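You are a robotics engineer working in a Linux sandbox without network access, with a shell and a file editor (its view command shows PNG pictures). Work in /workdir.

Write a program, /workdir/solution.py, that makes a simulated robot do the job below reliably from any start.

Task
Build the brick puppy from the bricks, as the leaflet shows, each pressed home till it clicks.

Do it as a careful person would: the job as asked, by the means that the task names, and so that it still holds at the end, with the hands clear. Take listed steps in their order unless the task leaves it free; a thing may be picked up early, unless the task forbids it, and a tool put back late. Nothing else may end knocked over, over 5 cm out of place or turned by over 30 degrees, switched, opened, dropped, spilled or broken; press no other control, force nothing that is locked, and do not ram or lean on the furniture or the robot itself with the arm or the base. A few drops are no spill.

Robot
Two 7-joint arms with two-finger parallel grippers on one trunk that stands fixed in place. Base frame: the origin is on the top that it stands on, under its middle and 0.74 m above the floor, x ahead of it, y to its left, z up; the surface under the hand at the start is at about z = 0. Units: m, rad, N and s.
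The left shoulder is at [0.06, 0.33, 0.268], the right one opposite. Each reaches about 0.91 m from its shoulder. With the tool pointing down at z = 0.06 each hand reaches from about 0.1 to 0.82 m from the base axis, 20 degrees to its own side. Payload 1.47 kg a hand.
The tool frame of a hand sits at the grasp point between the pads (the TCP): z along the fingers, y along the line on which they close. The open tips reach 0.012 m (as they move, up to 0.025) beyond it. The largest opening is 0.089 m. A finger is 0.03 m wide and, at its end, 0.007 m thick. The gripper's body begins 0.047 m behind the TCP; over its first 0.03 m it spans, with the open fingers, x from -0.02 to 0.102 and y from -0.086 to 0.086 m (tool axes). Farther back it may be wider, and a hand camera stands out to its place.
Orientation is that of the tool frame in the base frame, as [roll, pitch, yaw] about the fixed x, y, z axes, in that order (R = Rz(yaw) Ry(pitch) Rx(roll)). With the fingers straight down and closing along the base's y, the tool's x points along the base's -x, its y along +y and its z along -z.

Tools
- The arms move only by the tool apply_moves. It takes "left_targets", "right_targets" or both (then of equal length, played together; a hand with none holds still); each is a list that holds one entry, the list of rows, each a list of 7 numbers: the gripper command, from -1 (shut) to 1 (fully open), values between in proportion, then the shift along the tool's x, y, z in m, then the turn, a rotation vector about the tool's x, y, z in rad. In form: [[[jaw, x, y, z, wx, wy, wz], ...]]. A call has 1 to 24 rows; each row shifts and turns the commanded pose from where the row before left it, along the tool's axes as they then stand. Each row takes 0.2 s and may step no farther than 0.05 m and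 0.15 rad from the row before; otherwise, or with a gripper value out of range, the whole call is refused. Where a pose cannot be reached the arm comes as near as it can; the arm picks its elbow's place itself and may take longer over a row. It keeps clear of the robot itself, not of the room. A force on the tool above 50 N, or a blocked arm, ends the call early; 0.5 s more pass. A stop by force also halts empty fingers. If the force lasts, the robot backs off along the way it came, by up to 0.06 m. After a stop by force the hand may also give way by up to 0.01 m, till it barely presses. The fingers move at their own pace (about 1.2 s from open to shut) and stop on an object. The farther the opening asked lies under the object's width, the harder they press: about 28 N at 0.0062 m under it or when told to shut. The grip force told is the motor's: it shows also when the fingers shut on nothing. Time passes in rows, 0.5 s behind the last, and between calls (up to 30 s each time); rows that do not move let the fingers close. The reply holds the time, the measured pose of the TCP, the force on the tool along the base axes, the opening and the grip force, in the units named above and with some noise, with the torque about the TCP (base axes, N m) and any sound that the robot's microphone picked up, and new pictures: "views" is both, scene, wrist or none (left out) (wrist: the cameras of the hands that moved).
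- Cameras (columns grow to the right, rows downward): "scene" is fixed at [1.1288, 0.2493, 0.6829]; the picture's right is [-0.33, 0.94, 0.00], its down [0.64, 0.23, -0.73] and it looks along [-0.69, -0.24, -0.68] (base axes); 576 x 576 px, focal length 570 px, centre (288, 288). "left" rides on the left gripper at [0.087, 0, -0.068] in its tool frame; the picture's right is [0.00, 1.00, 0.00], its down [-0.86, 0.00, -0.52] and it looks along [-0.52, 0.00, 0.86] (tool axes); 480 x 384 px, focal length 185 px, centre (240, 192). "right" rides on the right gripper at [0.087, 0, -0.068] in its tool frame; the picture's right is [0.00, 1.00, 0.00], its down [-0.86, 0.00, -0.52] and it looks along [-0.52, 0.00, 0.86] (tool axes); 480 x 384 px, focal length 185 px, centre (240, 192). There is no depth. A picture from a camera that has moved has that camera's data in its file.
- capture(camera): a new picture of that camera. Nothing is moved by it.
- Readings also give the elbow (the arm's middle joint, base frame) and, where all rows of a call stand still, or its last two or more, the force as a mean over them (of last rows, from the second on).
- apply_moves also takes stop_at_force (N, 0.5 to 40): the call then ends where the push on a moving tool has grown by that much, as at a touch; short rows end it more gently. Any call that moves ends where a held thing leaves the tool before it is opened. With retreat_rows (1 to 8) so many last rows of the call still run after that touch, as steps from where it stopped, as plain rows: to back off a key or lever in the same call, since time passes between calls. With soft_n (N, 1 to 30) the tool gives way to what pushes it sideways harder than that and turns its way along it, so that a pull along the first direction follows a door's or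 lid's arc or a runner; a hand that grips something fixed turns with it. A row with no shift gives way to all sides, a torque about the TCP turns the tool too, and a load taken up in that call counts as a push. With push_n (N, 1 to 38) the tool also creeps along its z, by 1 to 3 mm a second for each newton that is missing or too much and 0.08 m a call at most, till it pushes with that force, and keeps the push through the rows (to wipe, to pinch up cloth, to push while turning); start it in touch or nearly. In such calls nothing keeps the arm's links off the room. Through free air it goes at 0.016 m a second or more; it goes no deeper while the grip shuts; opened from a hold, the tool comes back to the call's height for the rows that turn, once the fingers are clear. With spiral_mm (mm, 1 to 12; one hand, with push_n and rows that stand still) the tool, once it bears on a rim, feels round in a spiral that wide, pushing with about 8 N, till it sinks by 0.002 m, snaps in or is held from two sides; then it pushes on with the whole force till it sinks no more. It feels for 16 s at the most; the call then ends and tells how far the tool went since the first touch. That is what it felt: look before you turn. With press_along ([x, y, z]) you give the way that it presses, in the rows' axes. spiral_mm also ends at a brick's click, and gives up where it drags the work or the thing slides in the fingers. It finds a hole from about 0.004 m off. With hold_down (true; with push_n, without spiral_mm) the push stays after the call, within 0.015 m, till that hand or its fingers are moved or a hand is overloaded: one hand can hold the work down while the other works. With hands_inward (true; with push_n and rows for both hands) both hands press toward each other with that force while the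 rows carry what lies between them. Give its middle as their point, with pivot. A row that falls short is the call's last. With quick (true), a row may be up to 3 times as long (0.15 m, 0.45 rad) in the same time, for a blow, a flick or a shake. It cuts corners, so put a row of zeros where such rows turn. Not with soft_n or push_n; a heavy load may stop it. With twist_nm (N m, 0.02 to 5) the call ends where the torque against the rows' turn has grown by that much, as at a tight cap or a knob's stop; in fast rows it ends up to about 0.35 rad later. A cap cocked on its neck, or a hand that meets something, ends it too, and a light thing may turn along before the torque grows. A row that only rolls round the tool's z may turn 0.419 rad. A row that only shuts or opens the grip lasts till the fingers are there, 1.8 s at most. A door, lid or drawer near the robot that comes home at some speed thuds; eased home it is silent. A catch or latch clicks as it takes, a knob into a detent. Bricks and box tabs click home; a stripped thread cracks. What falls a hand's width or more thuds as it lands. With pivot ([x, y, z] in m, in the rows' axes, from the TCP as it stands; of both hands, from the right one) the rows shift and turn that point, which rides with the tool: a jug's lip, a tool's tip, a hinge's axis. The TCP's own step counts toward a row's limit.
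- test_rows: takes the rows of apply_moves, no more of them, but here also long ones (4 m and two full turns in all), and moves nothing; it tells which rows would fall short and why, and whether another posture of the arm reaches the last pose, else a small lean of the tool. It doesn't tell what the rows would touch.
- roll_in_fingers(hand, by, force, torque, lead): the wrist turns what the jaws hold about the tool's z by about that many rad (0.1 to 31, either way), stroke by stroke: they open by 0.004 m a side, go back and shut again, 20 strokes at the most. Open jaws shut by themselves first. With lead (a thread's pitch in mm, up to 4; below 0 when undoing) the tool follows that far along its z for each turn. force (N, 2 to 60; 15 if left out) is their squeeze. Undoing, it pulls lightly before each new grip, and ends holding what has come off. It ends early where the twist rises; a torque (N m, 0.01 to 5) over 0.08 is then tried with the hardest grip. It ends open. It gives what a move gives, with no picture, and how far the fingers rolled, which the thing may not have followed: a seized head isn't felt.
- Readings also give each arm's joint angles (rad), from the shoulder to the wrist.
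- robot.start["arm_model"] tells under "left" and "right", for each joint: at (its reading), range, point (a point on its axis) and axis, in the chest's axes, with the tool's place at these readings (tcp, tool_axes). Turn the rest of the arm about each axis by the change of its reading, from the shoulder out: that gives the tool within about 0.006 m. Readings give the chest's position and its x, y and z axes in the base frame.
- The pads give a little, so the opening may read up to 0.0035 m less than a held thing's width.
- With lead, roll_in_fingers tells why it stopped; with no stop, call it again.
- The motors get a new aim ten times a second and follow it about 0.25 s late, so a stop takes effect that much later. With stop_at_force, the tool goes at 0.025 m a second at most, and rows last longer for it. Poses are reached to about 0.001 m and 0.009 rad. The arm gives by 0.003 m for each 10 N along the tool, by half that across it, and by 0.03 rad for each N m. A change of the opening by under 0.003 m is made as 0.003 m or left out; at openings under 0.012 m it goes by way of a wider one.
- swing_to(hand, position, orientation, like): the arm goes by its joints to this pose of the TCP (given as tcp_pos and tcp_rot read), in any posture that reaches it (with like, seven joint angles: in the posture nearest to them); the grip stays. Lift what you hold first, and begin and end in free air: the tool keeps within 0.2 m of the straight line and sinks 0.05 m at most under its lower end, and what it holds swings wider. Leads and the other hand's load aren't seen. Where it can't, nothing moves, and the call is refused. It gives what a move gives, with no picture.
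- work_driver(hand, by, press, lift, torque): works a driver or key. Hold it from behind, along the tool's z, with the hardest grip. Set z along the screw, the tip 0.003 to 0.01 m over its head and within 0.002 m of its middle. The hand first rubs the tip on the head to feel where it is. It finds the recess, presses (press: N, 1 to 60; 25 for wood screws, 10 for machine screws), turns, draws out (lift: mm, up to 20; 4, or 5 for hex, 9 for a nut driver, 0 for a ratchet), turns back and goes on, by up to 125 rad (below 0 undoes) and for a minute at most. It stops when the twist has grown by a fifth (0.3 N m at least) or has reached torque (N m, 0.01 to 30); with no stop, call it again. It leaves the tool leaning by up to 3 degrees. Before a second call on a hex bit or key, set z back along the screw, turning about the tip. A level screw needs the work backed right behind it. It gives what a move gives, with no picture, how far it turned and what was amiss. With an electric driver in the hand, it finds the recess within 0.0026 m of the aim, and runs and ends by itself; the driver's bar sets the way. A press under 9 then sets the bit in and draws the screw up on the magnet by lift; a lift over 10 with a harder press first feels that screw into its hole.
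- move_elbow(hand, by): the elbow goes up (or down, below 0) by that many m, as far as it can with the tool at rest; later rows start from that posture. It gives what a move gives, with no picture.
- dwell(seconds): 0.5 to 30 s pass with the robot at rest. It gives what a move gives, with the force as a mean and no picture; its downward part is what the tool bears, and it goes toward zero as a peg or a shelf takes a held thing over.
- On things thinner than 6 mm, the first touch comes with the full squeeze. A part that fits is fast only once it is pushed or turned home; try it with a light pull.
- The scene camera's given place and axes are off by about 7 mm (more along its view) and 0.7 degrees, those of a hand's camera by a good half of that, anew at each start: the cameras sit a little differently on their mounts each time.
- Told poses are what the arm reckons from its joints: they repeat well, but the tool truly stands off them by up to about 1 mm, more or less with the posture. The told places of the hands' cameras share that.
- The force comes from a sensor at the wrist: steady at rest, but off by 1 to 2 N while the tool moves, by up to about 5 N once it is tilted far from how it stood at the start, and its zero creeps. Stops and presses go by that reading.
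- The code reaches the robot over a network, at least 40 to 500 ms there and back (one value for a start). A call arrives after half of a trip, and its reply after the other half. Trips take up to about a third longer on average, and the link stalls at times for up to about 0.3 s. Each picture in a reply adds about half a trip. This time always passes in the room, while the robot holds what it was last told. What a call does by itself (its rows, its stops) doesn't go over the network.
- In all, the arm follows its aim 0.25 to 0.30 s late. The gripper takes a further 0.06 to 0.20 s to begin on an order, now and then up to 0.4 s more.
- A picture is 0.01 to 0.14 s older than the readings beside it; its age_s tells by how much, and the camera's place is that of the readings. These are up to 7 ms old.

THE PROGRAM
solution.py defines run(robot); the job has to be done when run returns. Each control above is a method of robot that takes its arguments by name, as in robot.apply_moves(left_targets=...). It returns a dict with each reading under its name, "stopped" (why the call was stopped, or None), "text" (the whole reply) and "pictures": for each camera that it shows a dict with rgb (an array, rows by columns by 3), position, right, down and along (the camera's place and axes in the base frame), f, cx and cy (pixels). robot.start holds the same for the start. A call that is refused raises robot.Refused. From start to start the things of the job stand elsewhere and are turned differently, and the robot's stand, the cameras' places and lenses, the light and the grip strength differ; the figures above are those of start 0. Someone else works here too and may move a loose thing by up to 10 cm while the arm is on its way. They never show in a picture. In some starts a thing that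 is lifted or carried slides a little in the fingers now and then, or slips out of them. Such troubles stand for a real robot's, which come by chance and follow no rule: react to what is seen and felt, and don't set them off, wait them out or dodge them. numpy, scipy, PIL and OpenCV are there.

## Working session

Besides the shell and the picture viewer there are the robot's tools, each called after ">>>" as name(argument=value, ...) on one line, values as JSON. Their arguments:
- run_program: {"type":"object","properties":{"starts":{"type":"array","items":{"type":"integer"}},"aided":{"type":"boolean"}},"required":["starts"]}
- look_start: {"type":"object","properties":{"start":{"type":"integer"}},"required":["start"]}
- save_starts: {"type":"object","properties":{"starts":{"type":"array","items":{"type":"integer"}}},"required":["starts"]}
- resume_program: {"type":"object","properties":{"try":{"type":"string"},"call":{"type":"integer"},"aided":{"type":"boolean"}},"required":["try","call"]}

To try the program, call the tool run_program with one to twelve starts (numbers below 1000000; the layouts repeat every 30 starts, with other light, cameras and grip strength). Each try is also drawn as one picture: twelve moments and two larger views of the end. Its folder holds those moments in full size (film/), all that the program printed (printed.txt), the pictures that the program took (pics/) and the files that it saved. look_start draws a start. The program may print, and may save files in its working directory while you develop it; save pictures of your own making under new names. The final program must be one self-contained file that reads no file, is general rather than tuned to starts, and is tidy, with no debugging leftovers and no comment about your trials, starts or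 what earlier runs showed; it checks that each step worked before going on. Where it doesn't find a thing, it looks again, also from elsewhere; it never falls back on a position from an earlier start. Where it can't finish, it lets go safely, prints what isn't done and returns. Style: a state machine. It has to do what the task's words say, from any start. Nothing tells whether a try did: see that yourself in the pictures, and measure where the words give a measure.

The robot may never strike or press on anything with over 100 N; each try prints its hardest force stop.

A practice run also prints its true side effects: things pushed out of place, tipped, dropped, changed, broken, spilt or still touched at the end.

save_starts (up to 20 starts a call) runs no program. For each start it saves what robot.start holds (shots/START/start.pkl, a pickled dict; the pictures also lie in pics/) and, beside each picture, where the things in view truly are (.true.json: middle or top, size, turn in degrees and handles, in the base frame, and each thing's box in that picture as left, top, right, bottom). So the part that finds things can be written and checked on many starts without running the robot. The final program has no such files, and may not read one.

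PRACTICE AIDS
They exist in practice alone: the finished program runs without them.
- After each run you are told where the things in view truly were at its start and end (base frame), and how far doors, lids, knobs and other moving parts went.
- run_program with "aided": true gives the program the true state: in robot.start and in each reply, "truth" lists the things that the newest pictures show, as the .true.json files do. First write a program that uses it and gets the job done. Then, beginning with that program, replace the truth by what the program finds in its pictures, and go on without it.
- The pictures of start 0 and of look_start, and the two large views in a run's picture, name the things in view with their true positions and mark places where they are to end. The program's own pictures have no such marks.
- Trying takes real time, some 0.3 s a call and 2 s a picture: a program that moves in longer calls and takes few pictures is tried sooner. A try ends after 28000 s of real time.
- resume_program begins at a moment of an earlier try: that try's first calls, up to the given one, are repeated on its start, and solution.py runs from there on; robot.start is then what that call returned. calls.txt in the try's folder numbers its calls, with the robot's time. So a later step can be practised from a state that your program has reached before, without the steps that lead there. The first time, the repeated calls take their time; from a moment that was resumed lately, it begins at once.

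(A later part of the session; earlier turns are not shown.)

```bash
cd /workdir; cat src/b_motion.py
```

```text
# ----------------------------------------------------------------------------------------------
# The arms: kinematics, shape and moves
# ----------------------------------------------------------------------------------------------

SHOULDER = np.array([0.06, -0.33, 0.268])
UPPER_ARM = np.array([0.0525, 0, 0.293])
FOREARM = np.array([-0.0775, 0, 0.3425])
WRIST = np.array([-0.076, 0, 0.247])
FLANGE_TO_TOOL = np.diag([-1.0, -1.0, 1.0])
POINTING_DOWN = np.diag([-1.0, 1.0, -1.0])
WIDEST = 0.0888
FINGER_HALF_WIDTH = 0.015
GIVE_ALONG, GIVE_ACROSS, GIVE_ROUND = 0.0003, 0.0002, 0.03     # of the tool, for each N or N m
JOINT_WEIGHTS = np.array([1, 1.5, 0.7, 1.2, 0.4, 0.4, 0.15])
TUCKED = np.array([(0, -0.8, 0, 1.8, 0, 2.14, 0), (0, -1.0, 0, 2.2, 0, 1.94, 0)])
WRIST_SWIVELS = np.array([0, .06, -.06, .15, -.15, .3, -.3, .5, -.5, .8, -.8, 1.2, -1.2])

# Balls (x, y, z, radius) that cover links 1 to 6 of the right arm, each in its link's frame.
LINK_BALLS = [np.array(balls) for balls in (
    [(0, -.052, 0, .052)],
    [(0, -.045, .07, .052), (0, -.015, .13, .052), (0, 0, .19, .048)],
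    [(.02, 0, .245, .055), (.0525, .045, .293, .052), (.0525, -.045, .293, .052)],
    [(-.05, 0, .07, .065), (-.0775, 0, .14, .048), (-.0775, 0, .21, .048)],
    [(0, .035, -.06, .045), (0, -.035, -.06, .045), (0, .04, 0, .045), (0, -.04, 0, .045)],
    [(-.076, 0, -.005, .05), (-.076, 0, .055, .043)])]
INNER_BALLS = sum(map(len, LINK_BALLS[:2]))
ARM_BALLS = sum(map(len, LINK_BALLS[:4]))
HAND_BALLS = np.array([
    (0, .024, -.073, .03), (0, -.024, -.073, .03), (0, .015, -.11, .037), (0, -.015, -.11, .037),
    (0, 0, -.15, .044), (-.04, 0, -.103, .028), (.092, 0, -.083, .021), (.06, 0, -.105, .013)])


def tip_reach(opening):
    """How far the finger tips stand beyond the TCP."""
    return np.interp(opening, [0, .016, .032, .045, .06, .075, WIDEST],
                     [.0246, .0252, .0247, .0234, .0211, .0172, .0121])


def tool_balls(opening):
    """Balls that cover the gripper, in the tool frame."""
    tip, inner = tip_reach(opening), opening / 2
    finger = [(x, inner + y, tip - back, r) for x in (-.01, 0, .01)
              for y, back, r in ((.0035, .005, .005), (.006, .018, .007), (.007, .034, .008))]
    finger += [(0, inner + .014, tip - .053, .018), (0, .75 * inner + .04, 1.5 * tip - .088, .013)]
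    finger = np.array(finger)
    return np.vstack([HAND_BALLS, finger, finger * [1, -1, 1, 1]])


def tool_rotation(heading, lean=0.0):
    """Fingers down, the camera facing the heading; a positive lean lifts the camera's side."""
    return rot(2, heading) @ POINTING_DOWN @ rot(1, lean)


def turned(rotations, vectors):
    return np.einsum('...ij,...j->...i', rotations, vectors)


class Chain:
    """The kinematics of one arm. The left arm is the mirror image of the right."""

    def __init__(self, hand, limits):
        self.mirror = np.array([1.0, -1.0 if hand == 'left' else 1.0, 1.0])
        self.shoulder = SHOULDER * self.mirror
        self.limits = np.array(limits)

    def _links(self, q):
        axes, links = np.eye(3), []
        origin = np.broadcast_to(SHOULDER, q.shape[:-1] + (3,))
        for joint in range(6):
            if joint in (3, 4):
                origin = origin + axes @ (UPPER_ARM if joint == 3 else FOREARM)
            axes = axes @ rot(1 if joint % 2 else 2, q[..., joint])
            links.append((axes, origin))
        return links, (axes @ rot(2, q[..., 6]) @ FLANGE_TO_TOOL, origin + axes @ WRIST)

    def tool(self, q):
        axes, origin = self._links(np.asarray(q))[1]
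        return pose(origin * self.mirror, axes * np.outer(self.mirror, self.mirror))

    def balls(self, q, carried):
        """Middles (postures, balls, 3) and radii of the arm's balls and those on its tool."""
        links, tool = self._links(q)
        groups = LINK_BALLS + [carried * [*self.mirror, 1]]
        middles = [origin[:, None] + balls[:, :3] @ axes.transpose(0, 2, 1)
                   for (axes, origin), balls in zip(links + [tool], groups)]
        return np.concatenate(middles, axis=1) * self.mirror, np.vstack(groups)[:, 3]

    def postures(self, frames):
        """Joint angles (poses, choices, 7) that reach the poses, and how awkward each is."""
        frames = np.asarray(frames)
        flange = frames[:, :3, :3] * np.outer(self.mirror, self.mirror) @ FLANGE_TO_TOOL
        reach = frames[:, :3, 3] * self.mirror - SHOULDER
        to_flange = reach - WRIST[2] * flange[:, :, 2]
        level, in_plane = (np.arctan2(np.sum(across * flange[:, :, 0], 1), np.sum(across * flange[:, :, 1], 1))
                           for across in (np.cross(Z, to_flange), np.cross(to_flange, flange[:, :, 2])))
        q7 = np.column_stack([level[:, None] + WRIST_SWIVELS, in_plane[:, None] + WRIST_SWIVELS[:3]])
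        wrist_side, shoulder_side = np.repeat([[1, 1, -1, -1], [1, -1, 1, -1]], q7.shape[1], axis=1)
        q7 = np.tile(q7, 4)
        axes6 = flange[:, None] @ rot(2, -q7)
        to_wrist = reach[:, None] - axes6 @ WRIST
        upper, fore = norm(UPPER_ARM), norm(FOREARM)
        bend = (norm(to_wrist) ** 2 - upper ** 2 - fore ** 2) / (2 * upper * fore)
        straight = np.arctan2(UPPER_ARM[0], UPPER_ARM[2]) - np.arctan2(FOREARM[0], FOREARM[2])
        q4 = straight + np.arccos(bend.clip(-1, 1))
        in4 = rot(1, -q4) @ UPPER_ARM + FOREARM
        in6 = turned(axes6.swapaxes(-1, -2), to_wrist)
        fold = in4[..., 2] / np.hypot(in6[..., 0], in6[..., 2])
        q6 = wrist_side * np.arccos(fold.clip(-1, 1)) - np.arctan2(in6[..., 0], in6[..., 2])
        in5 = turned(rot(1, q6), in6)
        q5 = np.arctan2(0, in4[..., 0]) - np.arctan2(in5[..., 1], in5[..., 0])
        axes3 = axes6 @ rot(1, -q6) @ rot(2, -q5) @ rot(1, -q4)
        q1 = np.arctan2(shoulder_side * axes3[..., 1, 2], shoulder_side * axes3[..., 0, 2])
        q2 = shoulder_side * np.arccos(axes3[..., 2, 2].clip(-1, 1))
        q3 = np.arctan2(shoulder_side * axes3[..., 2, 1], -shoulder_side * axes3[..., 2, 0])
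        q = np.stack([q1, q2, q3, q4, wrap(q5), wrap(q6), wrap(q7)], axis=-1)
        room = np.minimum(q - self.limits[:, 0], self.limits[:, 1] - q)
        cost = (0.6 * abs(q3) + 0.3 * abs(q[..., 4]) + 3 * (0.25 - room).clip(0).sum(-1)
                + 2 * (straight + 0.6 - q4).clip(0) + 25 * (-1.2 - q2).clip(0))
        usable = (bend < 0.994) & (abs(fold) < 1 + 1e-9) & (room.min(-1) > 0.04) & (abs(q3) < 1.5)
        return q, np.where(usable, cost, np.inf)


class Arm:
    """One arm: its latest readings and its moves."""

    def __init__(self, robot, hand):
        self.robot, self.hand = robot, hand
        self.chain = Chain(hand, robot.start['arm_model'][hand]['range'])
        self.jaw, self.clicks = 1.0, 0
        self._read(robot.start)

    def _read(self, reply):
        def reading(name):
            return np.array(reply[f'{self.hand}_{name}'], float)
        self.tool = pose(reading('tcp_pos'), Rotation.from_euler('xyz', reading('tcp_rot')).as_matrix())
        self.joints, self.force, self.torque = map(reading, ('joint angles', 'ft_force', 'ft_torque'))
        self.opening = float(reading('grip_width'))
        self.stopped = reply['stopped']
        self.clicks += sum(line.count('click') - line.count('pop')
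                           for line in reply['text'].splitlines() if 'heard' in line)

    def _play(self, steps, views='none', **options):
        rows = [[self.jaw, *map(float, step)] for step in steps]
        reply = self.robot.apply_moves(**{f'{self.hand}_targets': [rows]}, views=views, **options)
        self._read(reply)
        return reply

    def _at(self, goal):
        return not self.stopped and norm(self.tool[:3, 3] - goal[:3, 3]) < 0.008

    def picture(self):
        """Comes to rest and takes a picture with the hand's camera."""
        pictures = self._play(np.zeros((1, 6)), 'wrist').get('pictures') or {}
        return pictures.get(self.hand) or self.robot.capture(camera=self.hand)['pictures'][self.hand]

    def slide(self, goal, stride=0.02, touch=None):
        """Goes straight to the pose; with touch, stops at that force. Tells if it got there."""
        shift, turn = goal[:3, 3] - self.tool[:3, 3], turn_between(self.tool, goal)
        if norm(turn) < 0.009:
            turn = np.zeros(3)
        count = int(np.clip(np.ceil(max(norm(shift) / stride, norm(turn) / 0.1)), 1, 24))
        turns = Rotation.from_rotvec(np.outer(np.arange(count) / count, turn)).as_matrix()
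        self._play([np.r_[axes.T @ shift, turn] / count for axes in self.tool[:3, :3] @ turns],
                   **({'stop_at_force': touch} if touch else {}))
        return self._at(goal)

    def shift(self, by, stride=0.02):
        return self.slide(shifted(self.tool, by), stride)

    def rise(self, by):
        """Goes up; where the fingers part from something, the move stops and is taken up again."""
        goal = shifted(self.tool, by * Z)
        return self.slide(goal) or self.slide(goal)

    def wait(self):
        self._play(np.zeros((5, 6)))

    def settle(self, goal, within):
        """Goes to the pose and trims till the readings agree with it."""
        for attempt in range(8):
            shift, turn = goal[:3, 3] - self.tool[:3, 3], turn_between(self.tool, goal)
            if np.all(abs(shift) < within) and norm(turn) < 0.014:
                break
            gain = 0.7 if attempt else 1.0
            self.slide(shifted(self.tool @ twist(np.r_[0, 0, 0, gain * turn]), gain * shift), 0.01)

    def feel_down(self, depth):
        """Sinks slowly by up to this depth. Tells if it touched something."""
        self.slide(shifted(self.tool, -depth * Z), 0.001, touch=3)
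        return bool(self.stopped)

    def swing(self, joints, leg=1.1):
        """Goes to the posture by the joints, in legs that the robot accepts. Tells if it got there."""
        legs = int(norm((joints - self.joints) * JOINT_WEIGHTS) / leg) + 1
        for posture in np.linspace(self.joints, joints, legs + 1)[1:]:
            goal = self.chain.tool(posture)
            try:
                self._read(self.robot.swing_to(
                    hand=self.hand, position=goal[:3, 3].tolist(), like=posture.tolist(),
                    orientation=Rotation.from_matrix(goal[:3, :3]).as_euler('xyz').tolist()))
            except self.robot.Refused:
                if leg < 0.3 or not self.swing(posture, 0.2):
                    return False
            if not self._at(goal):
                return False
        return True

    def raise_elbow(self):
        try:
            self._read(self.robot.move_elbow(hand=self.hand, by=0.05))
        except self.robot.Refused:
            pass

    def set_jaws(self, opening):
        jaw = float(np.clip(2 * opening / WIDEST - 1, -1, 1))
        if abs(jaw - self.jaw) > 0.02:
            self.jaw = jaw
            self._play(np.zeros((2, 6)))

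    def nudge(self, step, stride):
        """Adds a small shift and turn, in the tool's axes, to the arm's aim."""
        count = int(np.clip(np.ceil(norm(step[:3]) / stride), 1, 24))
        self._play([step / count] * count)

    def press(self, force, done, slant=np.zeros(3)):
        """Presses down till done() or this force, and eases off. Gives the least height reached.

        The arm gives outward and tips under a load. Its aim makes up for both, lest the plate be
        dragged or a joint be prised open. The slant is the sideways push for each newton of load.
        """
        start, rest, rest_torque, aim = self.tool, self.force, self.torque, np.zeros(6)
        to_tool, lowest = start[:3, :3].T, start[2, 3]
        outward = (start[:3, 3] - self.chain.shoulder) * [1, 1, 0]

        def offset():
            return np.r_[to_tool @ (self.tool - start)[:3, 3], turn_between(start, self.tool)]

        for _ in range(14):
            load = self.force - rest
            if done() or load[2] > force:
                break
            down = np.clip(0.0005 * (force - load[2]), 0.001, 0.003)
            sideways = load * [1, 1, 0] + slant * (load[2] + down / GIVE_ALONG)
            shift = GIVE_ACROSS * sideways - down * (Z + 0.3 * outward / norm(outward))
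            step = np.r_[to_tool @ shift, GIVE_ROUND * to_tool @ (self.torque - rest_torque) - offset()[3:]]
            self.nudge(step, 0.0012)
            aim = offset() if self.stopped else aim + step
            lowest = min(lowest, self.tool[2, 3])
        self.nudge(offset() - aim + np.r_[0.004 * to_tool @ slant, 0, 0, 0], 0.002)
        return lowest

    def balls(self, postures=None):
        """Balls (x, y, z, radius) that cover the arm as it stands, or in these postures."""
        postures = self.joints[None] if postures is None else postures
        middles, radii = self.chain.balls(postures, tool_balls(self.opening))
        return np.column_stack([middles.reshape(-1, 3), np.tile(radii, len(postures))])


# ----------------------------------------------------------------------------------------------
# Planning round the things in the room
# ----------------------------------------------------------------------------------------------

# The robot's fixed parts: boxes (pose, half sizes) and rods (end, end, radius).
POLE_BRACKET = (pose((-0.018, 0, 0.075)), np.array([0.083, 0.028, 0.015]))
POLE_RODS = [((0, 0, -0.02), (0, 0, 0.02), 0.05), ((0, 0, 0.08), (-0.2, 0, 0.85), 0.025)]
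COLUMN_RADIUS = 0.05
FLANGE_RADIUS = 0.064
TRAVEL_GAP = 0.02
RANDOM = np.random.default_rng(0)
# The robot refuses to come nearer than this to its columns, its other arm and that arm's shoulder.
COLUMN_GAP, ARM_GAP, SHOULDER_GAP = 0.018, 0.09, 0.14


def box_gap(points, frame, half):
    beyond = abs((points - frame[:3, 3]) @ frame[:3, :3]) - half
    return norm(beyond.clip(0)) + beyond.max(-1).clip(max=0)


def rod_gap(points, start, end, radius):
    along = np.subtract(end, start)
    share = ((points - start) @ along / (along @ along)).clip(0, 1)
    return norm(points - start - share[..., None] * along) - radius


def ball_gap(points, balls):
    return (cdist(points.reshape(-1, 3), balls[:, :3]) - balls[:, 3]).min(-1).reshape(points.shape[:-1])


def leaflet_gap(points, frame):
    x, y, z = np.moveaxis(apply(inverse(frame), points), -1, 0)
    back, up = LEAFLET_TOP / norm(LEAFLET_TOP)
    across = np.max([z * back - y * up, z - LEAFLET_TOP[1], y - LEAFLET_DEPTH], axis=0)
    beyond = np.stack([abs(x) - LEAFLET_HALF_WIDTH, across], axis=-1)
    return norm(beyond.clip(0)) + beyond.max(-1).clip(max=0)


def column_rods(shoulder):
    foot = shoulder * [1, 1, 0]
    return [(foot, shoulder, COLUMN_RADIUS), (foot - 0.01 * Z, foot, FLANGE_RADIUS),
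            (foot + (-0.04, 0, 0.04), foot + (-0.085, 0, 0.04), 0.025)]


def part_balls(part, grip):
    """Balls that cover a held part, in the tool frame."""
    xs = np.linspace(-1, 1, round(part.half[0] / 0.008)) * (part.half[0] - 0.008)
    middles = [(x, y, part.height / 2) for x in xs for y in (-0.008, 0.008)]
    return np.column_stack([apply(grip, middles), np.full(len(middles), 0.012)])


@dataclass(eq=False)
class Reach:
    """A tool pose for an arm, with the pose that it is approached from and the posture there."""
    arm: Arm
    goal: np.ndarray
    hover: np.ndarray
    joints: np.ndarray
    cost: float


class Space:
    """The room as one arm meets it.

    tool: the balls on its tool; boxes: things that its hand keeps off; floor: the height that its
    fingers and their load keep over; others: balls that stand for the other arm.
    """

    def __init__(self, arm, room, tool, boxes=(), floor=-np.inf, others=None):
        self.arm, self.chain, self.room, self.tool = arm, arm.chain, room, tool
        self.boxes, self.floor, self.others = [*boxes, *room.clutter, POLE_BRACKET], floor, others
        self.far_shoulder = arm.chain.shoulder * [1, -1, 1]

    def gaps(self, q):
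        """The least gap to anything, for each posture."""
        middles, radii = self.chain.balls(q, self.tool)
        gap = middles[..., 2] - np.where(radii > 0.0125, max(self.floor, 0), self.floor)
        for normal, offset in self.room.walls:
            gap = np.minimum(gap, offset - middles[..., :2] @ normal)
        if self.room.leaflet is not None:
            gap = np.minimum(gap, leaflet_gap(middles, self.room.leaflet) - 0.006)
        for rod in POLE_RODS:
            gap = np.minimum(gap, rod_gap(middles, *rod))
        gap = np.minimum(gap, norm(middles - self.far_shoulder) - SHOULDER_GAP)
        if self.others is not None:
            gap = np.minimum(gap, ball_gap(middles, self.others) - ARM_GAP)
        outer = middles[:, ARM_BALLS:]
        near = [rod_gap(outer, *rod) - COLUMN_GAP
                for rod in column_rods(self.chain.shoulder) + column_rods(self.far_shoulder)]
        near += [box_gap(outer, *box) for box in self.boxes]
        near += [norm(outer - middles[:, i, None]) - radii[i] + 0.01 for i in range(INNER_BALLS)]
        gap[:, ARM_BALLS:] = np.minimum(gap[:, ARM_BALLS:], np.min(near, axis=0))
        return (gap - radii).min(-1)

    def reaches(self, goals, height, least=0.003):
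        """For each goal the best way to reach it from so high over it, or None."""
        hovers = [shifted(goal, height * Z) for goal in goals]
        (at_goal, goal_cost), (at_hover, hover_cost) = map(self.chain.postures, (goals, hovers))
        change = abs(at_goal[:, :, None] - at_hover[:, None]).max(-1)
        pairing = np.where(change < 0.7, hover_cost[:, None] + 2 * change, np.inf)
        at_hover = np.take_along_axis(at_hover, pairing.argmin(-1)[..., None], axis=1)
        cost = (goal_cost + pairing.min(-1)) / 2
        found = [None] * len(goals)
        ranked = np.argsort(cost, axis=1)
        for choices in (ranked[:, :1], ranked[:, 1:7]):
            pairs = [(i, j) for i, row in enumerate(choices) for j in row if np.isfinite(cost[i, j])
                     and (found[i] is None or found[i].cost > cost[i, j] + 0.3)]
            if not pairs:
                continue
            low, high = at_goal[tuple(zip(*pairs))], at_hover[tuple(zip(*pairs))]
            gaps = self.gaps(np.vstack([low, (2 * low + high) / 3, (low + 2 * high) / 3, high]))
            for (i, j), gap in zip(pairs, gaps.reshape(4, -1).T):
                total = cost[i, j] + 80 * max(0.0, least + 0.012 - gap.min())
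                if gap.min() > least and gap[3] > 0.008 and (found[i] is None or total < found[i].cost):
                    found[i] = Reach(self.arm, goals[i], hovers[i], at_hover[i, j], total)
        return found

    def _waypoints(self, start, goal, count):
        """Postures to pass through: the ends lifted or tucked, and some times count random ones."""
        points = [posture + np.r_[a[0], np.zeros(5), b[6]]
                  for posture in TUCKED for a in (start, goal) for b in (start, goal)]
        for end in (start, goal):
            tool = self.chain.tool(end)
            inward = (self.chain.shoulder - tool[:3, 3]) * [1, 1, 0]
            shifts = np.vstack([np.outer((0.04, 0.09, 0.16, 0.26), Z),
                                RANDOM.uniform((-0.08, -0.08, 0), (0.08, 0.08, 0.3), (count, 3))
                                + RANDOM.uniform(-0.1, 0.4, (count, 1)) * inward])
            q, cost = self.chain.postures([shifted(tool, shift) for shift in shifts])
            cost = 0.3 * cost + abs(q - end).sum(-1)
            points += [choices[c.argmin()] for choices, c in zip(q, cost) if np.isfinite(c.min())]
        mixed = np.array(points)[RANDOM.integers(len(points), size=count)]
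        for joint in (0, 6):
            share = RANDOM.uniform(-0.4, 1.4, count).clip(0, 1)
            mixed[:, joint] = start[joint] + share * (goal[joint] - start[joint])
        noise = RANDOM.normal(size=(count, 7)) * [0.3, 0.25, 0.2, 0.3, 0, 0.1, 0.4]
        noise[:, 5] -= noise[:, 1] + noise[:, 3]
        limits = self.chain.limits
        return np.vstack(points + [mixed, (mixed + noise).clip(limits[:, 0] + 0.1, limits[:, 1] - 0.1)])

    def route(self, start, goal):
        """Postures that lead from start to goal in straight moves of the joints, or None."""
        ends = self.gaps(np.array([start, goal]))

        def margin(q):
            away = norm((q[:, None] - [start, goal]) * JOINT_WEIGHTS)
            eased = ends - 0.003 + 0.02 * (away - 0.1).clip(0)
            return np.minimum(eased.min(-1), max(min(TRAVEL_GAP, ends.max()), 0.008))

        def passable(a, b):
            q = np.linspace(a, b, int(norm((b - a) * JOINT_WEIGHTS) / 0.025) + 3)
            return all(np.all(self.gaps(part) >= margin(part)) for part in (q[2::5], q))

        if passable(start, goal):
            return [goal]
        nodes, known = np.array([start, goal]), {(0, 1): False}
        for count in (0, 4, 8, 12):
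            more = self._waypoints(start, goal, count)
            more = more[(self.gaps(more) > margin(more)) & (cdist(more, nodes).min(1) > 0.01)]
            nodes = np.vstack([nodes, more])
            lengths = cdist(nodes * JOINT_WEIGHTS, nodes * JOINT_WEIGHTS) + 0.15
            for i, j in known:
                if not known[i, j]:
                    lengths[i, j] = lengths[j, i] = np.inf
            while True:
                before = dijkstra(lengths, indices=0, return_predecessors=True)[1]
                path = [1]
                while path[0] > 0:
                    path.insert(0, before[path[0]])
                if path[0] < 0:
                    break
                legs = list(zip(path, path[1:]))
                for i, j in [legs[0], legs[-1]] + legs[1:-1]:
                    if (i, j) not in known:
                        known[i, j] = passable(nodes[i], nodes[j])
                    if not known[i, j]:
                        lengths[i, j] = lengths[j, i] = np.inf
                        break
                else:
                    return list(nodes[path[1:]])
        return None
```

```bash
cd /workdir; cat src/g_job.py
```

```text
# ----------------------------------------------------------------------------------------------
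# The job
# ----------------------------------------------------------------------------------------------

SURVEY_HEIGHT = 0.36
ALIGN_HEIGHT = 0.009        # of a part over its home, before it is lowered onto the studs
NEIGHBOUR_GAP = 0.003       # kept from a part beside its place on the way down
HELD_FORCE = 18             # for pressing a part in the fingers
TOP_FORCES = (28, 36)       # for pressing it with the finger tips
OPEN_JAWS = 2 * PITCH + JAW_MARGIN
FINE = np.array([0.0004, 0.0004, 0.0015])
SEAT_TRIALS = 0.001 * np.array([(0, 0, 0), (0, 0, 0), (1, 0, 0), (-1, 0, 0), (0, 1, 0), (0, -1, 0)])
SETBACKS_ALLOWED = 16       # for each part
ROUNDS_ALLOWED = 90


class State(Enum):
    SURVEY = auto()         # look all round from high up
    CHOOSE = auto()         # choose a piece, an arm and a grip for the next step
    SEARCH = auto()         # look elsewhere for what is missing
    INSPECT = auto()        # look from all sides where a piece may lie anyhow
    CALIBRATE = auto()      # find how the hand's camera sits on its mount
    DRAG_PLATE = auto()     # draw the base plate to where the arms can build on it
    APPROACH = auto()       # go over the piece and look at it closely
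    GRASP = auto()
    SET_DOWN = auto()       # put the piece on the table for a better grip
    CARRY = auto()
    ALIGN = auto()          # bring the part just over its studs
    PRESS = auto()          # press it home in the fingers
    PRESS_TOP = auto()      # let go, and press it home with the finger tips
    RETAKE = auto()         # take it off the studs again
    CHECK = auto()          # let go and look at the result
    FIRM = auto()           # press on what is built, where a joint has popped
    RECOVER = auto()        # free the hand after something went wrong
    FINISH = auto()
    DONE = auto()


class Job:
    """The state machine. Each state is a method of the same name that returns the next state."""

    def __init__(self, robot):
        self.robot = robot
        self.arms = [Arm(robot, hand) for hand in ('left', 'right')]
        self.world = World(self.arms)
        self.planner = Planner(self.arms, self.world)
        self.arm, self.last_seen = self.arms[0], np.zeros(3)
        self.plan = self.goal = self.trouble = None
        self.lifted, self.sights = False, {}
        self.setbacks = self.seatings = self.rounds = self.unheard = 0

    def run(self):
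        state = State.SURVEY
        while state is not State.DONE:
            state = self.enter(state)

    def enter(self, state):
        try:
            return getattr(self, state.name.lower())()
        except (self.robot.Refused, ArithmeticError, ValueError, cv2.error) as error:
            if state is State.FINISH:
                return self.report()
            return self.setback(f'{state.name} failed ({error})', State.RECOVER if self.world.room.walls else state)

    @property
    def step(self):
        return LEAFLET_STEPS[len(self.world.built)]

    @property
    def load(self):
        return self.plan.piece.part, self.plan.grip

    @property
    def holding(self):
        return self.arm.jaw == -1 and self.arm.opening > 0.006

    def clicks_due(self):
        """How many of the built parts' clicks are missing. A joint that pops takes back its click."""
        return len(self.world.built) - sum(arm.clicks for arm in self.arms)

    def clicked(self):
        """Whether this step has added a click."""
        return self.clicks_due() < self.unheard

    def push(self, force):
        """Presses the step's part till no click is missing. Gives the least height of the tool."""
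        return self.arm.press(force, lambda: self.clicks_due() < 0, self.step.slant * self.world.plate[:3, 0])

    def advance(self):
        """Counts the step as built."""
        self.world.built.append(self.step)
        self.setbacks = self.rounds = 0
        self.planner.shunned.clear()
        return State.FIRM

    def setback(self, trouble, then=State.RECOVER):
        self.trouble = trouble
        self.setbacks += 1
        return then if self.setbacks <= SETBACKS_ALLOWED else State.FINISH

    def let_go(self):
        self.arm.set_jaws(self.plan.width + JAW_MARGIN)
        self.lifted = False

    def look_at(self, point, height):
        """A view of the point from whichever hand gets there best, or None."""
        reach = self.planner.viewpoint(point, height)
        if not reach:
            return None
        self.planner.shun(reach, 1)
        return self.world.look(reach.arm) if self.planner.travel(reach.arm, reach.joints) else None

    def look_round(self, point, height, arms):
        """Views of the point from up to four sides."""
        views = []
        for heading in yaw_of(self.arm.tool) + 0.4 * self.setbacks + QUARTER * np.arange(4):
            reach = self.planner.viewpoint(point, height, arms, [heading])
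            if reach and self.planner.travel(reach.arm, reach.joints):
                views.append(self.world.look(reach.arm))
        return views

    def measure(self):
        """Looks at the held part and the plate. Gives the tool pose that has the part at home, or None."""
        view, part = self.world.look(self.arm), self.step.part
        held = self.world.held(view, *self.load) if self.holding else None
        plate = None if held is None else self.world.find_plate(view, [(part, held)])
        if plate is None:
            return None
        home = min(part.alike(plate @ self.step.place), key=lambda frame: norm(turn_between(held, frame)))
        return home @ inverse(held) @ self.arm.tool

    def survey(self):
        for arm in self.arms:
            arm.raise_elbow()
            arm.set_jaws(WIDEST)
            arm.rise(SURVEY_HEIGHT + 0.02 * self.setbacks - arm.tool[2, 3])
        views = []
        for arm in self.arms:
            views.append(self.world.look(arm))
            turn = -np.sign(arm.joints[6]) * QUARTER
            for _ in range(3):
                joints = np.r_[arm.joints[:6], np.clip(wrap(arm.joints[6] + turn), -3, 3)]
                if self.planner.travel(arm, joints):
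                    views.append(self.world.look(arm))
        if not self.world.survey(views):
            return self.setback('the table or the leaflet was not found',
                                State.SURVEY if self.setbacks < 2 else State.FINISH)
        return State.CHOOSE

    def choose(self):
        if len(self.world.built) == len(LEAFLET_STEPS):
            return State.FINISH
        self.rounds += 1
        if self.rounds > ROUNDS_ALLOWED:
            return self.setback(f'there was no good grip on the {self.step.part.name}', State.FINISH)
        if self.world.plate_lost:
            return State.SEARCH
        stray = self.world.stray
        if stray and stray.part.matches(stray.pose, self.world.plate @ self.step.place):
            self.world.forget(stray)
            return self.advance()
        if not self.planner.buildable():
            return State.DRAG_PLATE
        plan = self.planner.fetch(self.step)
        if not plan:
            return State.SEARCH
        self.plan, self.arm = plan, plan.pick.arm
        self.last_seen = plan.piece.pose[:3, 3]
        return State.APPROACH if self.arm.hand in self.world.trims else State.CALIBRATE

    def search(self):
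        wanted = BASE if self.world.plate_lost else self.step.part
        sights = self.sights.setdefault(wanted, self.world.likely_places(wanted, self.last_seen))
        while sights:
            self.last_seen, height = sights.pop(0)
            if height is None:
                return State.INSPECT
            view = self.look_at(self.last_seen, height)
            if view:
                self.world.scan(view)
                return State.CHOOSE
        return self.setback(f'the {wanted.name} was not found in reach', State.FINISH)

    def inspect(self):
        world = self.world
        arms = [arm for arm in self.arms if arm.hand in world.trims]
        over_plate = arms and apart(world.plate, pose(self.last_seen)) < 0.14
        views = arms and self.look_round(self.last_seen, max(0.1, over_plate * world.structure_height() + 0.065), arms)
        if len(views) > 1:
            world.inspect(views, self.step.part, self.last_seen)
        return State.CHOOSE

    def calibrate(self):
        self.arm.set_jaws(WIDEST)
        views = self.look_round(self.world.plate[:3, 3], self.world.structure_height() + 0.09, [self.arm])
        if not self.world.calibrate(self.arm.hand, views):
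            return self.setback('the base plate was not seen clearly', State.CHOOSE)
        return State.CHOOSE

    def drag_plate(self):
        touch, shift = self.planner.plate_drag()
        if touch is None:
            return self.setback('the base plate is out of reach', State.FINISH)
        arm = self.arm = touch.arm
        if arm.hand not in self.world.trims:
            return State.CALIBRATE
        arm.set_jaws(SHUT_TIPS)
        if not (self.planner.travel(arm, touch.joints) and arm.slide(touch.goal, 0.005, touch=5)
                and arm.feel_down(0.014)):
            self.planner.shun(touch)
            return self.setback('the base plate could not be drawn into reach')
        arm.shift(-0.002 * Z)
        arm.shift(shift, 0.006)
        self.world.plate = shifted(self.world.plate, shift)
        return State.RECOVER

    def approach(self):
        arm, pick, piece = self.arm, self.plan.pick, self.plan.piece
        arm.set_jaws(self.plan.width + JAW_MARGIN)
        if not self.planner.travel(arm, pick.joints):
            self.planner.shun(pick)
            return self.setback(f'there was no way to the {self.step.part.name}')
        if piece is self.world.stray:
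            return State.GRASP
        visited, piece.visited = piece.visited, True
        self.world.scan(self.world.look(arm))
        if piece in self.world.pieces and piece.part is self.step.part:
            if visited and piece.part.matches(piece.pose, pick.goal @ self.plan.grip):
                return State.GRASP
            if not piece.fresh:
                return State.INSPECT
        plan = None if self.world.plate_lost else self.planner.fetch(self.step)
        if (not plan or plan.pick.arm is not arm or not plan.piece.fresh
                or abs(plan.pick.joints - arm.joints).max() > 0.35 or apart(plan.pick.goal, arm.tool) > 0.02):
            return State.CHOOSE
        self.plan = plan
        return State.GRASP

    def grasp(self):
        arm, plan, part = self.arm, self.plan, self.plan.piece.part
        goal = plan.pick.goal
        self.sights.clear()
        self.planner.shun(plan.pick, 1)
        arm.set_jaws(plan.width + JAW_MARGIN)
        up = Z - goal[2, 1] * goal[:3, 1]
        if not (arm.slide(shifted(goal, (LOOSE_HEIGHT + 0.01) * up), 0.005, touch=6) and
                arm.slide(shifted(goal, 0.003 * up), 0.005, touch=6)):
            return self.setback(f'something was in the way at the {part.name}')
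        if part.height < BRICK_HEIGHT and plan.piece is not self.world.stray:
            if not arm.feel_down(0.014):
                return self.setback('the table was not felt')
            lift = tip_height(part) + tip_depth(plan.width, plan.lean) - tip_depth(arm.opening, plan.lean)
            goal = shifted(goal, (arm.tool[2, 3] + lift - goal[2, 3]) * Z)
        arm.settle(goal, (0.0012, 0.0012, 0.0006))
        arm.set_jaws(0)
        if not self.holding or not (plan.stopover or abs(arm.opening - plan.width) < 0.004):
            return self.setback(f'the {part.name} was not gripped squarely')
        if not plan.stopover:
            grip = self.world.gripped(self.world.look(arm), plan.piece, plan.pick.goal @ plan.grip)
            if grip is None:
                return self.setback(f'the {part.name} was not between the fingers')
            plan.grip = grip
        self.world.forget(plan.piece)
        self.planner.shunned.pop()
        self.lifted = True
        arm.rise(CARRY_HEIGHT + 0.005)
        return State.SET_DOWN if plan.stopover else State.CARRY

    def set_down(self):
        arm, stopover, part = self.arm, self.plan.stopover, self.plan.piece.part
        if self.holding and self.planner.travel(arm, stopover.joints, self.load):
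            arm.slide(shifted(stopover.goal, 0.012 * Z), 0.005, touch=4)
            touched = arm.stopped or arm.feel_down(arm.tool[2, 3] - 0.018)
            if touched and self.holding and arm.tool[2, 3] < stopover.goal[2, 3] + 0.016:
                self.let_go()
                return State.RECOVER
        self.planner.shun(stopover)
        return self.setback(f'the {part.name} could not be set down')

    def carry(self):
        arm, name = self.arm, self.step.part.name
        for _ in range(4):
            put = self.holding and self.planner.put(arm, self.step, self.plan.grip)
            if not (put and self.planner.travel(arm, put.joints, self.load)):
                if put and not arm.stopped:
                    self.planner.shun(put)
                return self.setback(f'the {name} did not get to its place')
            self.goal = self.measure()
            if self.goal is None:
                return self.setback(f'the {name} slid in the fingers, or its place was not seen')
            if apart(self.goal, arm.tool) < 0.012 and norm(turn_between(arm.tool, self.goal)) < 0.2:
                self.seatings = 0
                return State.ALIGN
        return self.setback('the base plate kept moving')

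    def align(self):
        arm, name = self.arm, self.step.part.name
        aside = NEIGHBOUR_GAP * self.world.away_from_neighbour(self.step)
        if arm.tool[2, 3] > self.goal[2, 3] + 0.02:
            if not (arm.slide(shifted(self.goal, aside + (LOOSE_HEIGHT + 0.006) * Z)) and
                    arm.slide(shifted(self.goal, aside + ALIGN_HEIGHT * Z), 0.005, touch=5)):
                return self.setback(f'something was in the way of the {name}')
        for _ in range(4):
            arm.settle(shifted(self.goal, ALIGN_HEIGHT * Z), FINE)
            self.goal = self.measure()
            if self.goal is None:
                return self.setback(f'the {name} slid in the fingers, or its place was not seen')
            if apart(self.goal, arm.tool) > 0.012:
                arm.rise(CARRY_HEIGHT)
                return self.setback('the base plate was moved', State.CARRY)
            if apart(self.goal, arm.tool) < 0.0006 and norm(turn_between(arm.tool, self.goal)) < 0.025:
                break
        return State.PRESS

    def press(self):
        arm, name, home = self.arm, self.step.part.name, self.goal[2, 3]
        arm.settle(shifted(self.goal, ALIGN_HEIGHT * Z + arm.tool[:3, :3] @ SEAT_TRIALS[self.seatings]), FINE)
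        unloaded = arm.force[2]
        if not (arm.feel_down(ALIGN_HEIGHT + 0.002) and self.holding and arm.tool[2, 3] < home + 0.0062):
            return self.setback(f'the {name} did not meet the studs where it should')
        touched = arm.tool[2, 3]
        lowest = self.push(HELD_FORCE)
        if self.clicked() and lowest < home + 0.0015:
            return State.CHECK
        if self.clicked() or lowest < touched - 0.0013 or lowest < home + 0.002:
            return State.PRESS_TOP
        arm.rise(home + ALIGN_HEIGHT - arm.tool[2, 3])
        if arm.force[2] < unloaded - 0.9:
            arm.feel_down(ALIGN_HEIGHT)
            return State.PRESS_TOP
        self.seatings += 1
        self.goal = self.measure()
        if self.seatings == len(SEAT_TRIALS) or self.goal is None:
            return self.setback(f'the {name} did not go onto its studs')
        return State.ALIGN

    def press_top(self):
        arm, part = self.arm, self.step.part
        self.let_go()
        top = self.goal @ self.plan.grip @ pose(part.full_height * Z)
        home = pose(top[:3, 3] + tip_reach(0) * Z, self.goal[:3, :3])
        for force in TOP_FORCES:
            arm.slide(shifted(home, (ALIGN_HEIGHT + 0.003) * Z))
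            arm.set_jaws(SHUT_TIPS)
            arm.settle(shifted(home, ALIGN_HEIGHT * Z), 0.0012)
            proud = np.inf
            if arm.feel_down(ALIGN_HEIGHT + 0.002):
                proud = self.push(force) - home[2, 3]
                arm.wait()
            if proud < 0.002 and self.clicked():
                break
        arm.rise(ALIGN_HEIGHT)
        if proud < (0.002 if self.clicked() else 0.001):
            return State.CHECK
        return self.setback(f'the {part.name} did not click home', State.RETAKE)

    def retake(self):
        arm = self.arm
        arm.set_jaws(OPEN_JAWS)
        if arm.slide(shifted(self.goal, STUD_HEIGHT * Z), 0.005, touch=5):
            unloaded = arm.force[2]
            arm.set_jaws(0)
            self.lifted = self.holding
            arm.rise(ALIGN_HEIGHT)
            if self.lifted and arm.force[2] < unloaded - 0.9:
                arm.feel_down(ALIGN_HEIGHT + 0.002)
                return State.PRESS_TOP
        return State.RECOVER

    def check(self):
        arm, step, world = self.arm, self.step, self.world
        self.let_go()
        arm.rise(CARRY_HEIGHT + 0.01)
        view = world.look(arm)
        for further in (0.06, 0.1, 0.08, None):
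            if view and world.confirm(view, step):
                return self.advance()
            view = further and self.look_at((world.plate @ step.place)[:3, 3], world.structure_height() + further)
        return self.setback(f'the {step.part.name} was not seen in its place')

    def firm(self):
        touches = self.planner.firming_touches() if self.clicks_due() > 0 else ()
        for touch, opening, force in touches:
            if not touch:
                continue
            arm = self.arm = touch.arm
            on_plate = inverse(self.world.plate) @ touch.goal
            arm.set_jaws(opening)
            if self.planner.travel(arm, touch.joints):
                self.world.find_plate(self.world.look(arm))
                goal = self.world.plate @ on_plate
                arm.settle(shifted(goal, touch.hover[:3, 3] - touch.goal[:3, 3]), 0.001)
                if arm.slide(goal, 0.005, touch=4) and arm.feel_down(0.013):
                    arm.press(force, lambda: self.clicks_due() <= 0)
                arm.rise(touch.hover[2, 3] - arm.tool[2, 3])
            if self.clicks_due() <= 0:
                break
        self.unheard = self.clicks_due()
        return State.CHOOSE

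    def recover(self):
        arm, clear = self.arm, self.world.structure_height() + LOOK_HEIGHT
        self.last_seen = arm.tool[:3, 3]
        if arm.jaw == -1 and not self.lifted:
            self.let_go()
        arm.rise(max(0.0, clear + 0.02 - arm.tool[2, 3]))
        if self.lifted and self.holding:
            self.plan.stopover = self.planner.stopover(self.plan, self.plan.lean, self.step)
            return State.SET_DOWN if self.plan.stopover else State.FINISH
        if self.lifted:
            self.let_go()
        return State.INSPECT

    def finish(self):
        if self.holding:
            self.arm.slide(shifted(self.arm.tool, (0.02 - self.arm.tool[2, 3]) * Z), touch=3)
            self.let_go()
        for arm in self.arms:
            if arm.tool[2, 3] < 0.25:
                arm.rise(0.06)
        return self.report()

    def report(self):
        left = LEAFLET_STEPS[len(self.world.built):]
        if left:
            print(f'Not done, as {self.trouble}. Still to put on: '
                  + ', '.join(f'{step.part.name} (step {step.number})' for step in left) + '.')
        elif self.clicks_due() > 0:
            print(f'The puppy is built, but {self.clicks_due()} of its parts were not heard to click.')
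        else:
            print('The puppy is built.')
        return State.DONE


def run(robot):
    Job(robot).run()
```

```bash
cd /workdir; cat src/f_plan.py
```

```text
# ----------------------------------------------------------------------------------------------
# Choosing grips and ways
# ----------------------------------------------------------------------------------------------

LOOK_HEIGHT = 0.07          # over a grasp
CARRY_HEIGHT = 0.045        # over a place
LOOSE_HEIGHT = 0.026        # that loose parts may have
JAW_MARGIN = 0.014
SHUT_TIPS = 0.004           # the opening for pressing with the finger tips
ASTRIDE = 0.075             # the opening that spans the puppy's head
LEANS = np.array([0, .25, -.25, .5, -.45, -.6, .7, .85, 1.0, 1.12])
SKEWS = (0, .15, -.15, .3, -.3, .45, -.45)
HEADINGS = np.arange(8) * np.pi / 4


def tip_height(part):
    """How far over the part's underside the finger tips stand: over the studs round it, if they can."""
    return {COLLAR: 0.0015, TILE: 0.0025}.get(part, 0.008)


def tip_depth(opening, lean):
    """How far under the TCP the lowest corner of the fingers is."""
    return tip_reach(opening) * np.cos(lean) + FINGER_HALF_WIDTH * abs(np.sin(lean))


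def grasp(part, frame, heading, lean=0.0, roll=0.0, higher=0.0):
    """The tool pose that takes a part where it lies, and the part's width between the pads."""
    axes = rot(2, heading) @ rot(0, roll)
    rotation, up = axes @ tool_rotation(0, lean), axes[:, 2]
    corners = apply(frame, part.corners)
    width = np.ptp(corners @ rotation[:, 1])
    pad = np.array([-FINGER_HALF_WIDTH * np.clip(lean / 0.7, -1, 1), 0, tip_reach(width)])
    position = apply(frame, part.middle) - rotation @ pad
    height = (corners @ up).min() + tip_height(part) + higher + tip_depth(width, lean)
    return pose(position + (height - position @ up) * up, rotation), width


def building_grips(step):
    """The poses of the part in the tool frame with which it can be pressed on."""
    headings = (0, np.pi) if step.part.top == 'slope' else (0,)
    return [inverse(shifted(grasp(step.part, np.eye(4), heading)[0], step.grip_shift * X))
            for heading in headings]


def righting(grip):
    """The lean of the tool that sets a part, so gripped, on its feet, or else flat on a side.

    Gives with it how far that leaves the part from standing, with any miss of the lean counted thrice.
    """
    up = grip[:3, 2]
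    wanted = wrap(np.arctan2(up[0], -up[2]) + QUARTER * np.array([0, 1, -1]))
    leans = wanted.clip(LEANS.min(), LEANS.max())
    tilts = np.arccos((up[0] * np.sin(wanted) - up[2] * np.cos(wanted)).clip(-1, 1)) + 3 * abs(leans - wanted)
    return leans[tilts.argmin()], tilts.min()


def cheapest(choices):
    return min(filter(None, choices), key=lambda choice: choice.cost, default=None)


@dataclass(eq=False)
class Plan:
    """How a piece is taken. With a stopover it is only set down there, to be gripped anew."""
    piece: Piece
    pick: Reach
    grip: np.ndarray        # the piece's pose in the tool frame
    width: float
    cost: float
    lean: float = 0.0
    stopover: Reach = None


class Planner:
    """Finds grips, places and ways for the arms in the world as it is known."""

    def __init__(self, arms, world):
        self.arms, self.world = arms, world
        self.shunned = []

    def shun(self, reach, times=2):
        """Notes a failure at this pose. After two, the pose is passed over."""
        self.shunned += [(reach.arm, reach.goal)] * times

    def other(self, arm):
        return self.arms[arm is self.arms[0]]

    def _reaches(self, space, goals, height):
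        """Like Space.reaches; far postures cost more, and poses that have failed are passed over."""
        found = space.reaches(goals, height)
        for i, reach in enumerate(found):
            if reach:
                failures = sum(arm is space.arm and apart(tool, reach.goal) < 0.02 and
                               norm(turn_between(tool, reach.goal)) < 0.2 for arm, tool in self.shunned)
                reach.cost += 0.3 * norm((reach.joints - space.arm.joints) * JOINT_WEIGHTS) + 2 * failures
                found[i] = reach if failures < 2 else None
        return found

    def _among_pieces(self, arm, width, piece, squeeze):
        """The space for taking this piece; its loose neighbours may be nudged by squeeze."""
        stray = piece is self.world.stray
        boxes = [other.part.box(other.pose) for other in self.world.pieces
                 if other is not piece and apart(other.pose, piece.pose) < 0.25]
        boxes = [(frame, half - squeeze) for frame, half in boxes]
        boxes += [(frame, half - stray * squeeze / 2) for frame, half in self.world.obstacle_boxes(but=piece)]
        return Space(arm, self.world.room, tool_balls(min(width + JAW_MARGIN, WIDEST)), boxes,
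                     -0.003 if stray else -np.inf)

    def put(self, arm, step, grip, plate_shift=(0, 0, 0)):
        """The best way to bring the part, so gripped, to its place in the puppy."""
        plate = shifted(self.world.plate, plate_shift)
        turns = (0,) if step.part.top == 'slope' else (0, np.pi)
        goals = [plate @ step.place @ flat(0, 0, turn) @ inverse(grip) for turn in turns]
        found = self._reaches(Space(arm, self.world.room, tool_balls(2 * PITCH + JAW_MARGIN)),
                              goals, CARRY_HEIGHT)
        for reach in filter(None, found):
            reach.cost += 8 * apart(reach.goal @ CAMERA_MOUNT, plate)
        return cheapest(found)

    def buildable(self, plate_shift=(0, 0, 0)):
        """Whether the places still to fill are all in reach."""
        return all(any(self.put(arm, step, grip, plate_shift)
                       for arm in self.arms for grip in building_grips(step))
                   for step in LEAFLET_STEPS[len(self.world.built):])

    def plate_drag(self):
        """A pose with the shut fingers just over the plate, and a shift that brings it into reach."""
        world = self.world

        def crowding(shift):
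            frame, half = BASE.box(shifted(world.plate, shift))
            return sum(max(0.0, 0.06 - box_gap(piece.pose[:3, 3], frame, half)) for piece in world.pieces)

        shifts = [rot(2, heading) @ X * length for heading in HEADINGS for length in (0.045, 0.07, 0.1, 0.14)]
        spots = [(x, y, BASE.full_height + tip_reach(0) + 0.008) for x in (-0.08, 0, 0.08) for y in (-0.04, 0, 0.04)]
        goals = [pose(spot, tool_rotation(heading)) for spot in apply(world.plate, spots) for heading in HEADINGS]
        for shift in sorted(shifts, key=lambda shift: norm(shift) + 3 * crowding(shift)):
            corners = apply(shifted(world.plate, shift), BASE.corners)
            if not (world.room.on_table(corners, 0.02).all() and leaflet_gap(corners, world.room.leaflet).min() > 0.03
                    and self.buildable(0.6 * shift) and self.buildable(shift)):
                continue
            touches = []
            for arm in self.arms:
                starts = self._reaches(Space(arm, world.room, tool_balls(0), world.obstacle_boxes()),
                                       goals, world.structure_height() + 0.02)
                ends = Space(arm, world.room, tool_balls(0)).reaches([shifted(g, shift) for g in goals], 0.0)
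                touches += [start for start, end in zip(starts, ends)
                            if start and end and abs(start.joints - end.joints).max() < 1]
            if touches:
                return min(touches, key=lambda touch: touch.cost + 30 * apart(touch.goal, world.plate)), shift
        return None, None

    def _touch(self, column, top, heading, opening):
        """The best pose that has the finger tips just over this height at a column of the plate, or None."""
        world = self.world
        spot = apply(world.plate, ((column - 6) * PITCH, 0, top + tip_reach(opening) + 0.009))
        goals = [pose(spot, tool_rotation(yaw_of(world.plate) + heading + turn)) for turn in (0, np.pi)]
        height = world.structure_height() + 0.025 - top
        return cheapest(reach for arm in self.arms if arm.hand in world.trims
                        for reach in self._reaches(Space(arm, world.room, tool_balls(opening)), goals, height))

    def firming_touches(self):
        """Ways to press on what is built: each a pose or None, the jaws' opening and the force.

        The shut tips press over the legs and on the snout. Only one finger of the open jaws gets at the bridge.
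        """
        built = self.world.built
        for column in (7, BRIDGE.column, 3, 8.2):
            tops = [step.top for step in built if step.covers(column, 1)]
            if column == BRIDGE.column and BRIDGE in built:
                yield self._touch(column - 0.2 + ASTRIDE / 2 / PITCH, BRIDGE.top, QUARTER, ASTRIDE), ASTRIDE, 9
            elif column != BRIDGE.column and tops:
                yield self._touch(column, max(tops), 0, SHUT_TIPS), SHUT_TIPS, 20

    def direct(self, piece, step, squeeze=0.0):
        """The best plan that takes the piece straight to its place."""
        if piece is self.world.stray:
            return None
        plans = []
        for arm in self.arms:
            space = self._among_pieces(arm, 2 * PITCH, piece, squeeze)
            for grip in building_grips(step):
                goals = [frame @ inverse(grip) for frame in piece.part.alike(piece.pose)]
                pick = cheapest(self._reaches(space, goals, LOOK_HEIGHT))
                put = pick and self.put(arm, step, grip)
                if put:
                    plans.append(Plan(piece, pick, grip, 2 * PITCH, pick.cost + put.cost))
        return cheapest(plans)

    def _leaning_picks(self, piece, squeeze):
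        """Ways to take a piece with a leaning hand, each with the lean that sets it down best."""
        axes = [sign * axis for axis in piece.pose[:3, :3].T if abs(axis[2]) < 0.6 for sign in (1, -1)]
        heights = piece.part.height * np.array((0, 0.2, 0.4) if piece is self.world.stray else (0,))
        for arm, closing, skew, higher in product(self.arms, axes, SKEWS, heights):
            heading, roll = np.arctan2(closing[1], closing[0]) - QUARTER + skew, np.arcsin(closing[2])
            goals, widths = zip(*(grasp(piece.part, piece.pose, heading, lean, roll, higher) for lean in LEANS))
            if widths[0] > WIDEST - JAW_MARGIN:
                continue
            space = self._among_pieces(arm, widths[0], piece, squeeze)
            for lean, pick in zip(LEANS, self._reaches(space, goals, LOOK_HEIGHT)):
                if pick:
                    grip = inverse(pick.goal) @ piece.pose
                    end, tilt = righting(grip)
                    cost = (pick.cost + 6 * abs(skew) + abs(lean) + abs(end) + 4 * tilt + 15 * widths[0]
                            + 4 * higher / piece.part.height)
                    yield Plan(piece, pick, grip, widths[0], cost, lean), end

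    def _free_spots(self, piece):
        """Clear places on the table in easy reach, the best first."""
        world, spots = self.world, GROUND[::6, ::6].reshape(-1, 3)
        spots = spots[world.room.on_table(spots, 0.08)]
        gaps = [norm(spots - other.pose[:3, 3]) - norm(other.part.half) for other in world.pieces
                if other is not piece]
        gaps += [box_gap(spots, *box) for box in world.obstacle_boxes() + world.room.clutter]
        gaps += [leaflet_gap(spots, world.room.leaflet) - 0.04, norm(spots) - 0.15]
        ranges = np.array([norm(spots - arm.chain.shoulder * [1, 1, 0]) for arm in self.arms])
        gap = np.min(gaps + [ranges.min(0) - 0.2], axis=0)
        cost = (0.5 * norm(spots - piece.pose[:3, 3]) + norm(spots - world.plate[:3, 3])
                + 15 * (0.075 - gap).clip(0) + 5 * (ranges.min(0) - 0.58).clip(0))
        chosen = []
        for i in np.argsort(cost):
            if gap[i] > 0.045 and all(norm(spots[i] - spot) > 0.07 for spot in chosen):
                chosen.append(spots[i])
        return chosen[:20]

    def stopover(self, plan, lean, step):
        """The best way to set the piece down with this lean, where it can be taken anew."""
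        arm, part = plan.pick.arm, plan.piece.part
        space = self._among_pieces(arm, plan.width, plan.piece, 0.0)
        for spot in self._free_spots(plan.piece):
            space.boxes = space.boxes + [other.part.box(other.pose) for other in self.world.pieces if
                                         other is not plan.piece and norm(other.pose[:3, 3] - spot) < 0.2]
            goals = []
            for heading in HEADINGS:
                frame = pose(rotation=tool_rotation(heading, lean)) @ plan.grip
                low = min(apply(frame, part.hull)[:, 2].min(), -tip_depth(plan.width, lean) - 0.001)
                position = np.r_[(spot - apply(frame, part.middle))[:2], -low]
                goals.append(pose(position, tool_rotation(heading, lean)))
            for reach in sorted(filter(None, self._reaches(space, goals, CARRY_HEIGHT)), key=lambda r: r.cost
                                + 0.3 * norm((r.joints - plan.pick.joints) * JOINT_WEIGHTS))[:3]:
                lying = reach.goal @ plan.grip
                if tilt_of(lying) > 0.3 or self.direct(Piece(part, flat(*lying[:2, 3], yaw_of(lying))), step):
                    return reach
        return None

    def relay(self, piece, step, squeeze=0.0):
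        """The best plan that brings the piece to a better place, or sets it on its feet."""
        for plan, lean in sorted(self._leaning_picks(piece, squeeze), key=lambda pair: pair[0].cost)[:8]:
            plan.stopover = self.stopover(plan, lean, step)
            if plan.stopover:
                return plan
        return None

    def fetch(self, step):
        """The best plan for any loose piece of the step's kind; a stray comes first."""
        for pieces, squeeze, way in product(([self.world.stray], self.world.pieces), (0.0, 0.006),
                                            (self.direct, self.relay)):
            plan = cheapest([way(piece, step, squeeze) for piece in pieces if piece and piece.part is step.part])
            if plan:
                return plan
        return None

    def open_space(self, arm, load=None, others=None):
        """The space for travelling, with a load (part, grip) or without."""
        tool = np.vstack([tool_balls(arm.opening)] + ([part_balls(*load)] if load else []))
        floor = max(LOOSE_HEIGHT, self.world.structure_height() * self.world.plate_lost)
        return Space(arm, self.world.room, tool, self.world.obstacle_boxes(), floor, others)

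    def viewpoint(self, point, height, arms=None, headings=HEADINGS):
        """The best pose from which a hand's camera looks down at the point."""
        for up, back in ((0, -0.04), (0, 0.02), (0.06, -0.03), (0.06, 0.06), (0.12, 0.14), (0.2, 0.26)):
            goals = [pose(point * [1, 1, 0] + (height + up) * Z - back * rot(2, heading) @ X,
                          tool_rotation(heading)) for heading in headings]
            best = cheapest([reach for arm in arms or self.arms
                             for reach in self._reaches(self.open_space(arm), goals, 0.0)])
            if best:
                return best
        return None

    def parkings(self, arm, swept):
        """Folded postures of this arm that are clear of the swept balls, the best first."""
        goals = [pose(arm.chain.shoulder + rot(2, bearing) @ (radius, 0, up), tool_rotation(bearing + turn))
                 for bearing in np.arange(-1.8, 1.0, 0.2) * arm.chain.mirror[1]
                 for radius, up in ((0.2, 0.08), (0.26, 0.08), (0.36, 0.08), (0.3, 0.18), (0.42, 0.16))
                 for turn in (np.pi, QUARTER, -QUARTER)]
        found = list(filter(None, self._reaches(self.open_space(arm), goals, 0.0)))
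        for reach in found:
            balls = arm.balls(reach.joints[None])[INNER_BALLS:]
            reach.cost += 40 * max(0.0, 0.2 - (ball_gap(balls[:, :3], swept) - balls[:, 3]).min())
        return [reach.joints for reach in sorted(found, key=lambda reach: reach.cost)[:6]]

    def _make_way(self, arm, swept, gap):
        """Parks the arm if it is nearer than this to the swept balls."""
        balls = arm.balls()[INNER_BALLS:]
        if (ball_gap(balls[:, :3], swept) - balls[:, 3]).min() < gap:
            for parking in self.parkings(arm, swept):
                way = self.open_space(arm, others=self.other(arm).balls()).route(arm.joints, parking)
                if way and all(arm.swing(posture) for posture in way):
                    break

    def travel(self, arm, joints, load=None):
        """Moves the arm to the posture; the other arm makes way first. Tells if it got there."""
        other = self.other(arm)
        for gap in (ARM_GAP + 0.04, 0.25):
            route = self.open_space(arm, load).route(arm.joints, joints)
            if route is None:
                return False
            ends = [arm.joints] + route
            self._make_way(other, arm.balls(np.vstack([np.linspace(a, b, 8) for a, b in zip(ends, route)])), gap)
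            route = self.open_space(arm, load, other.balls()).route(arm.joints, joints)
            if route and all(arm.swing(posture) for posture in route):
                return True
            if arm.stopped:
                break
        return False
```

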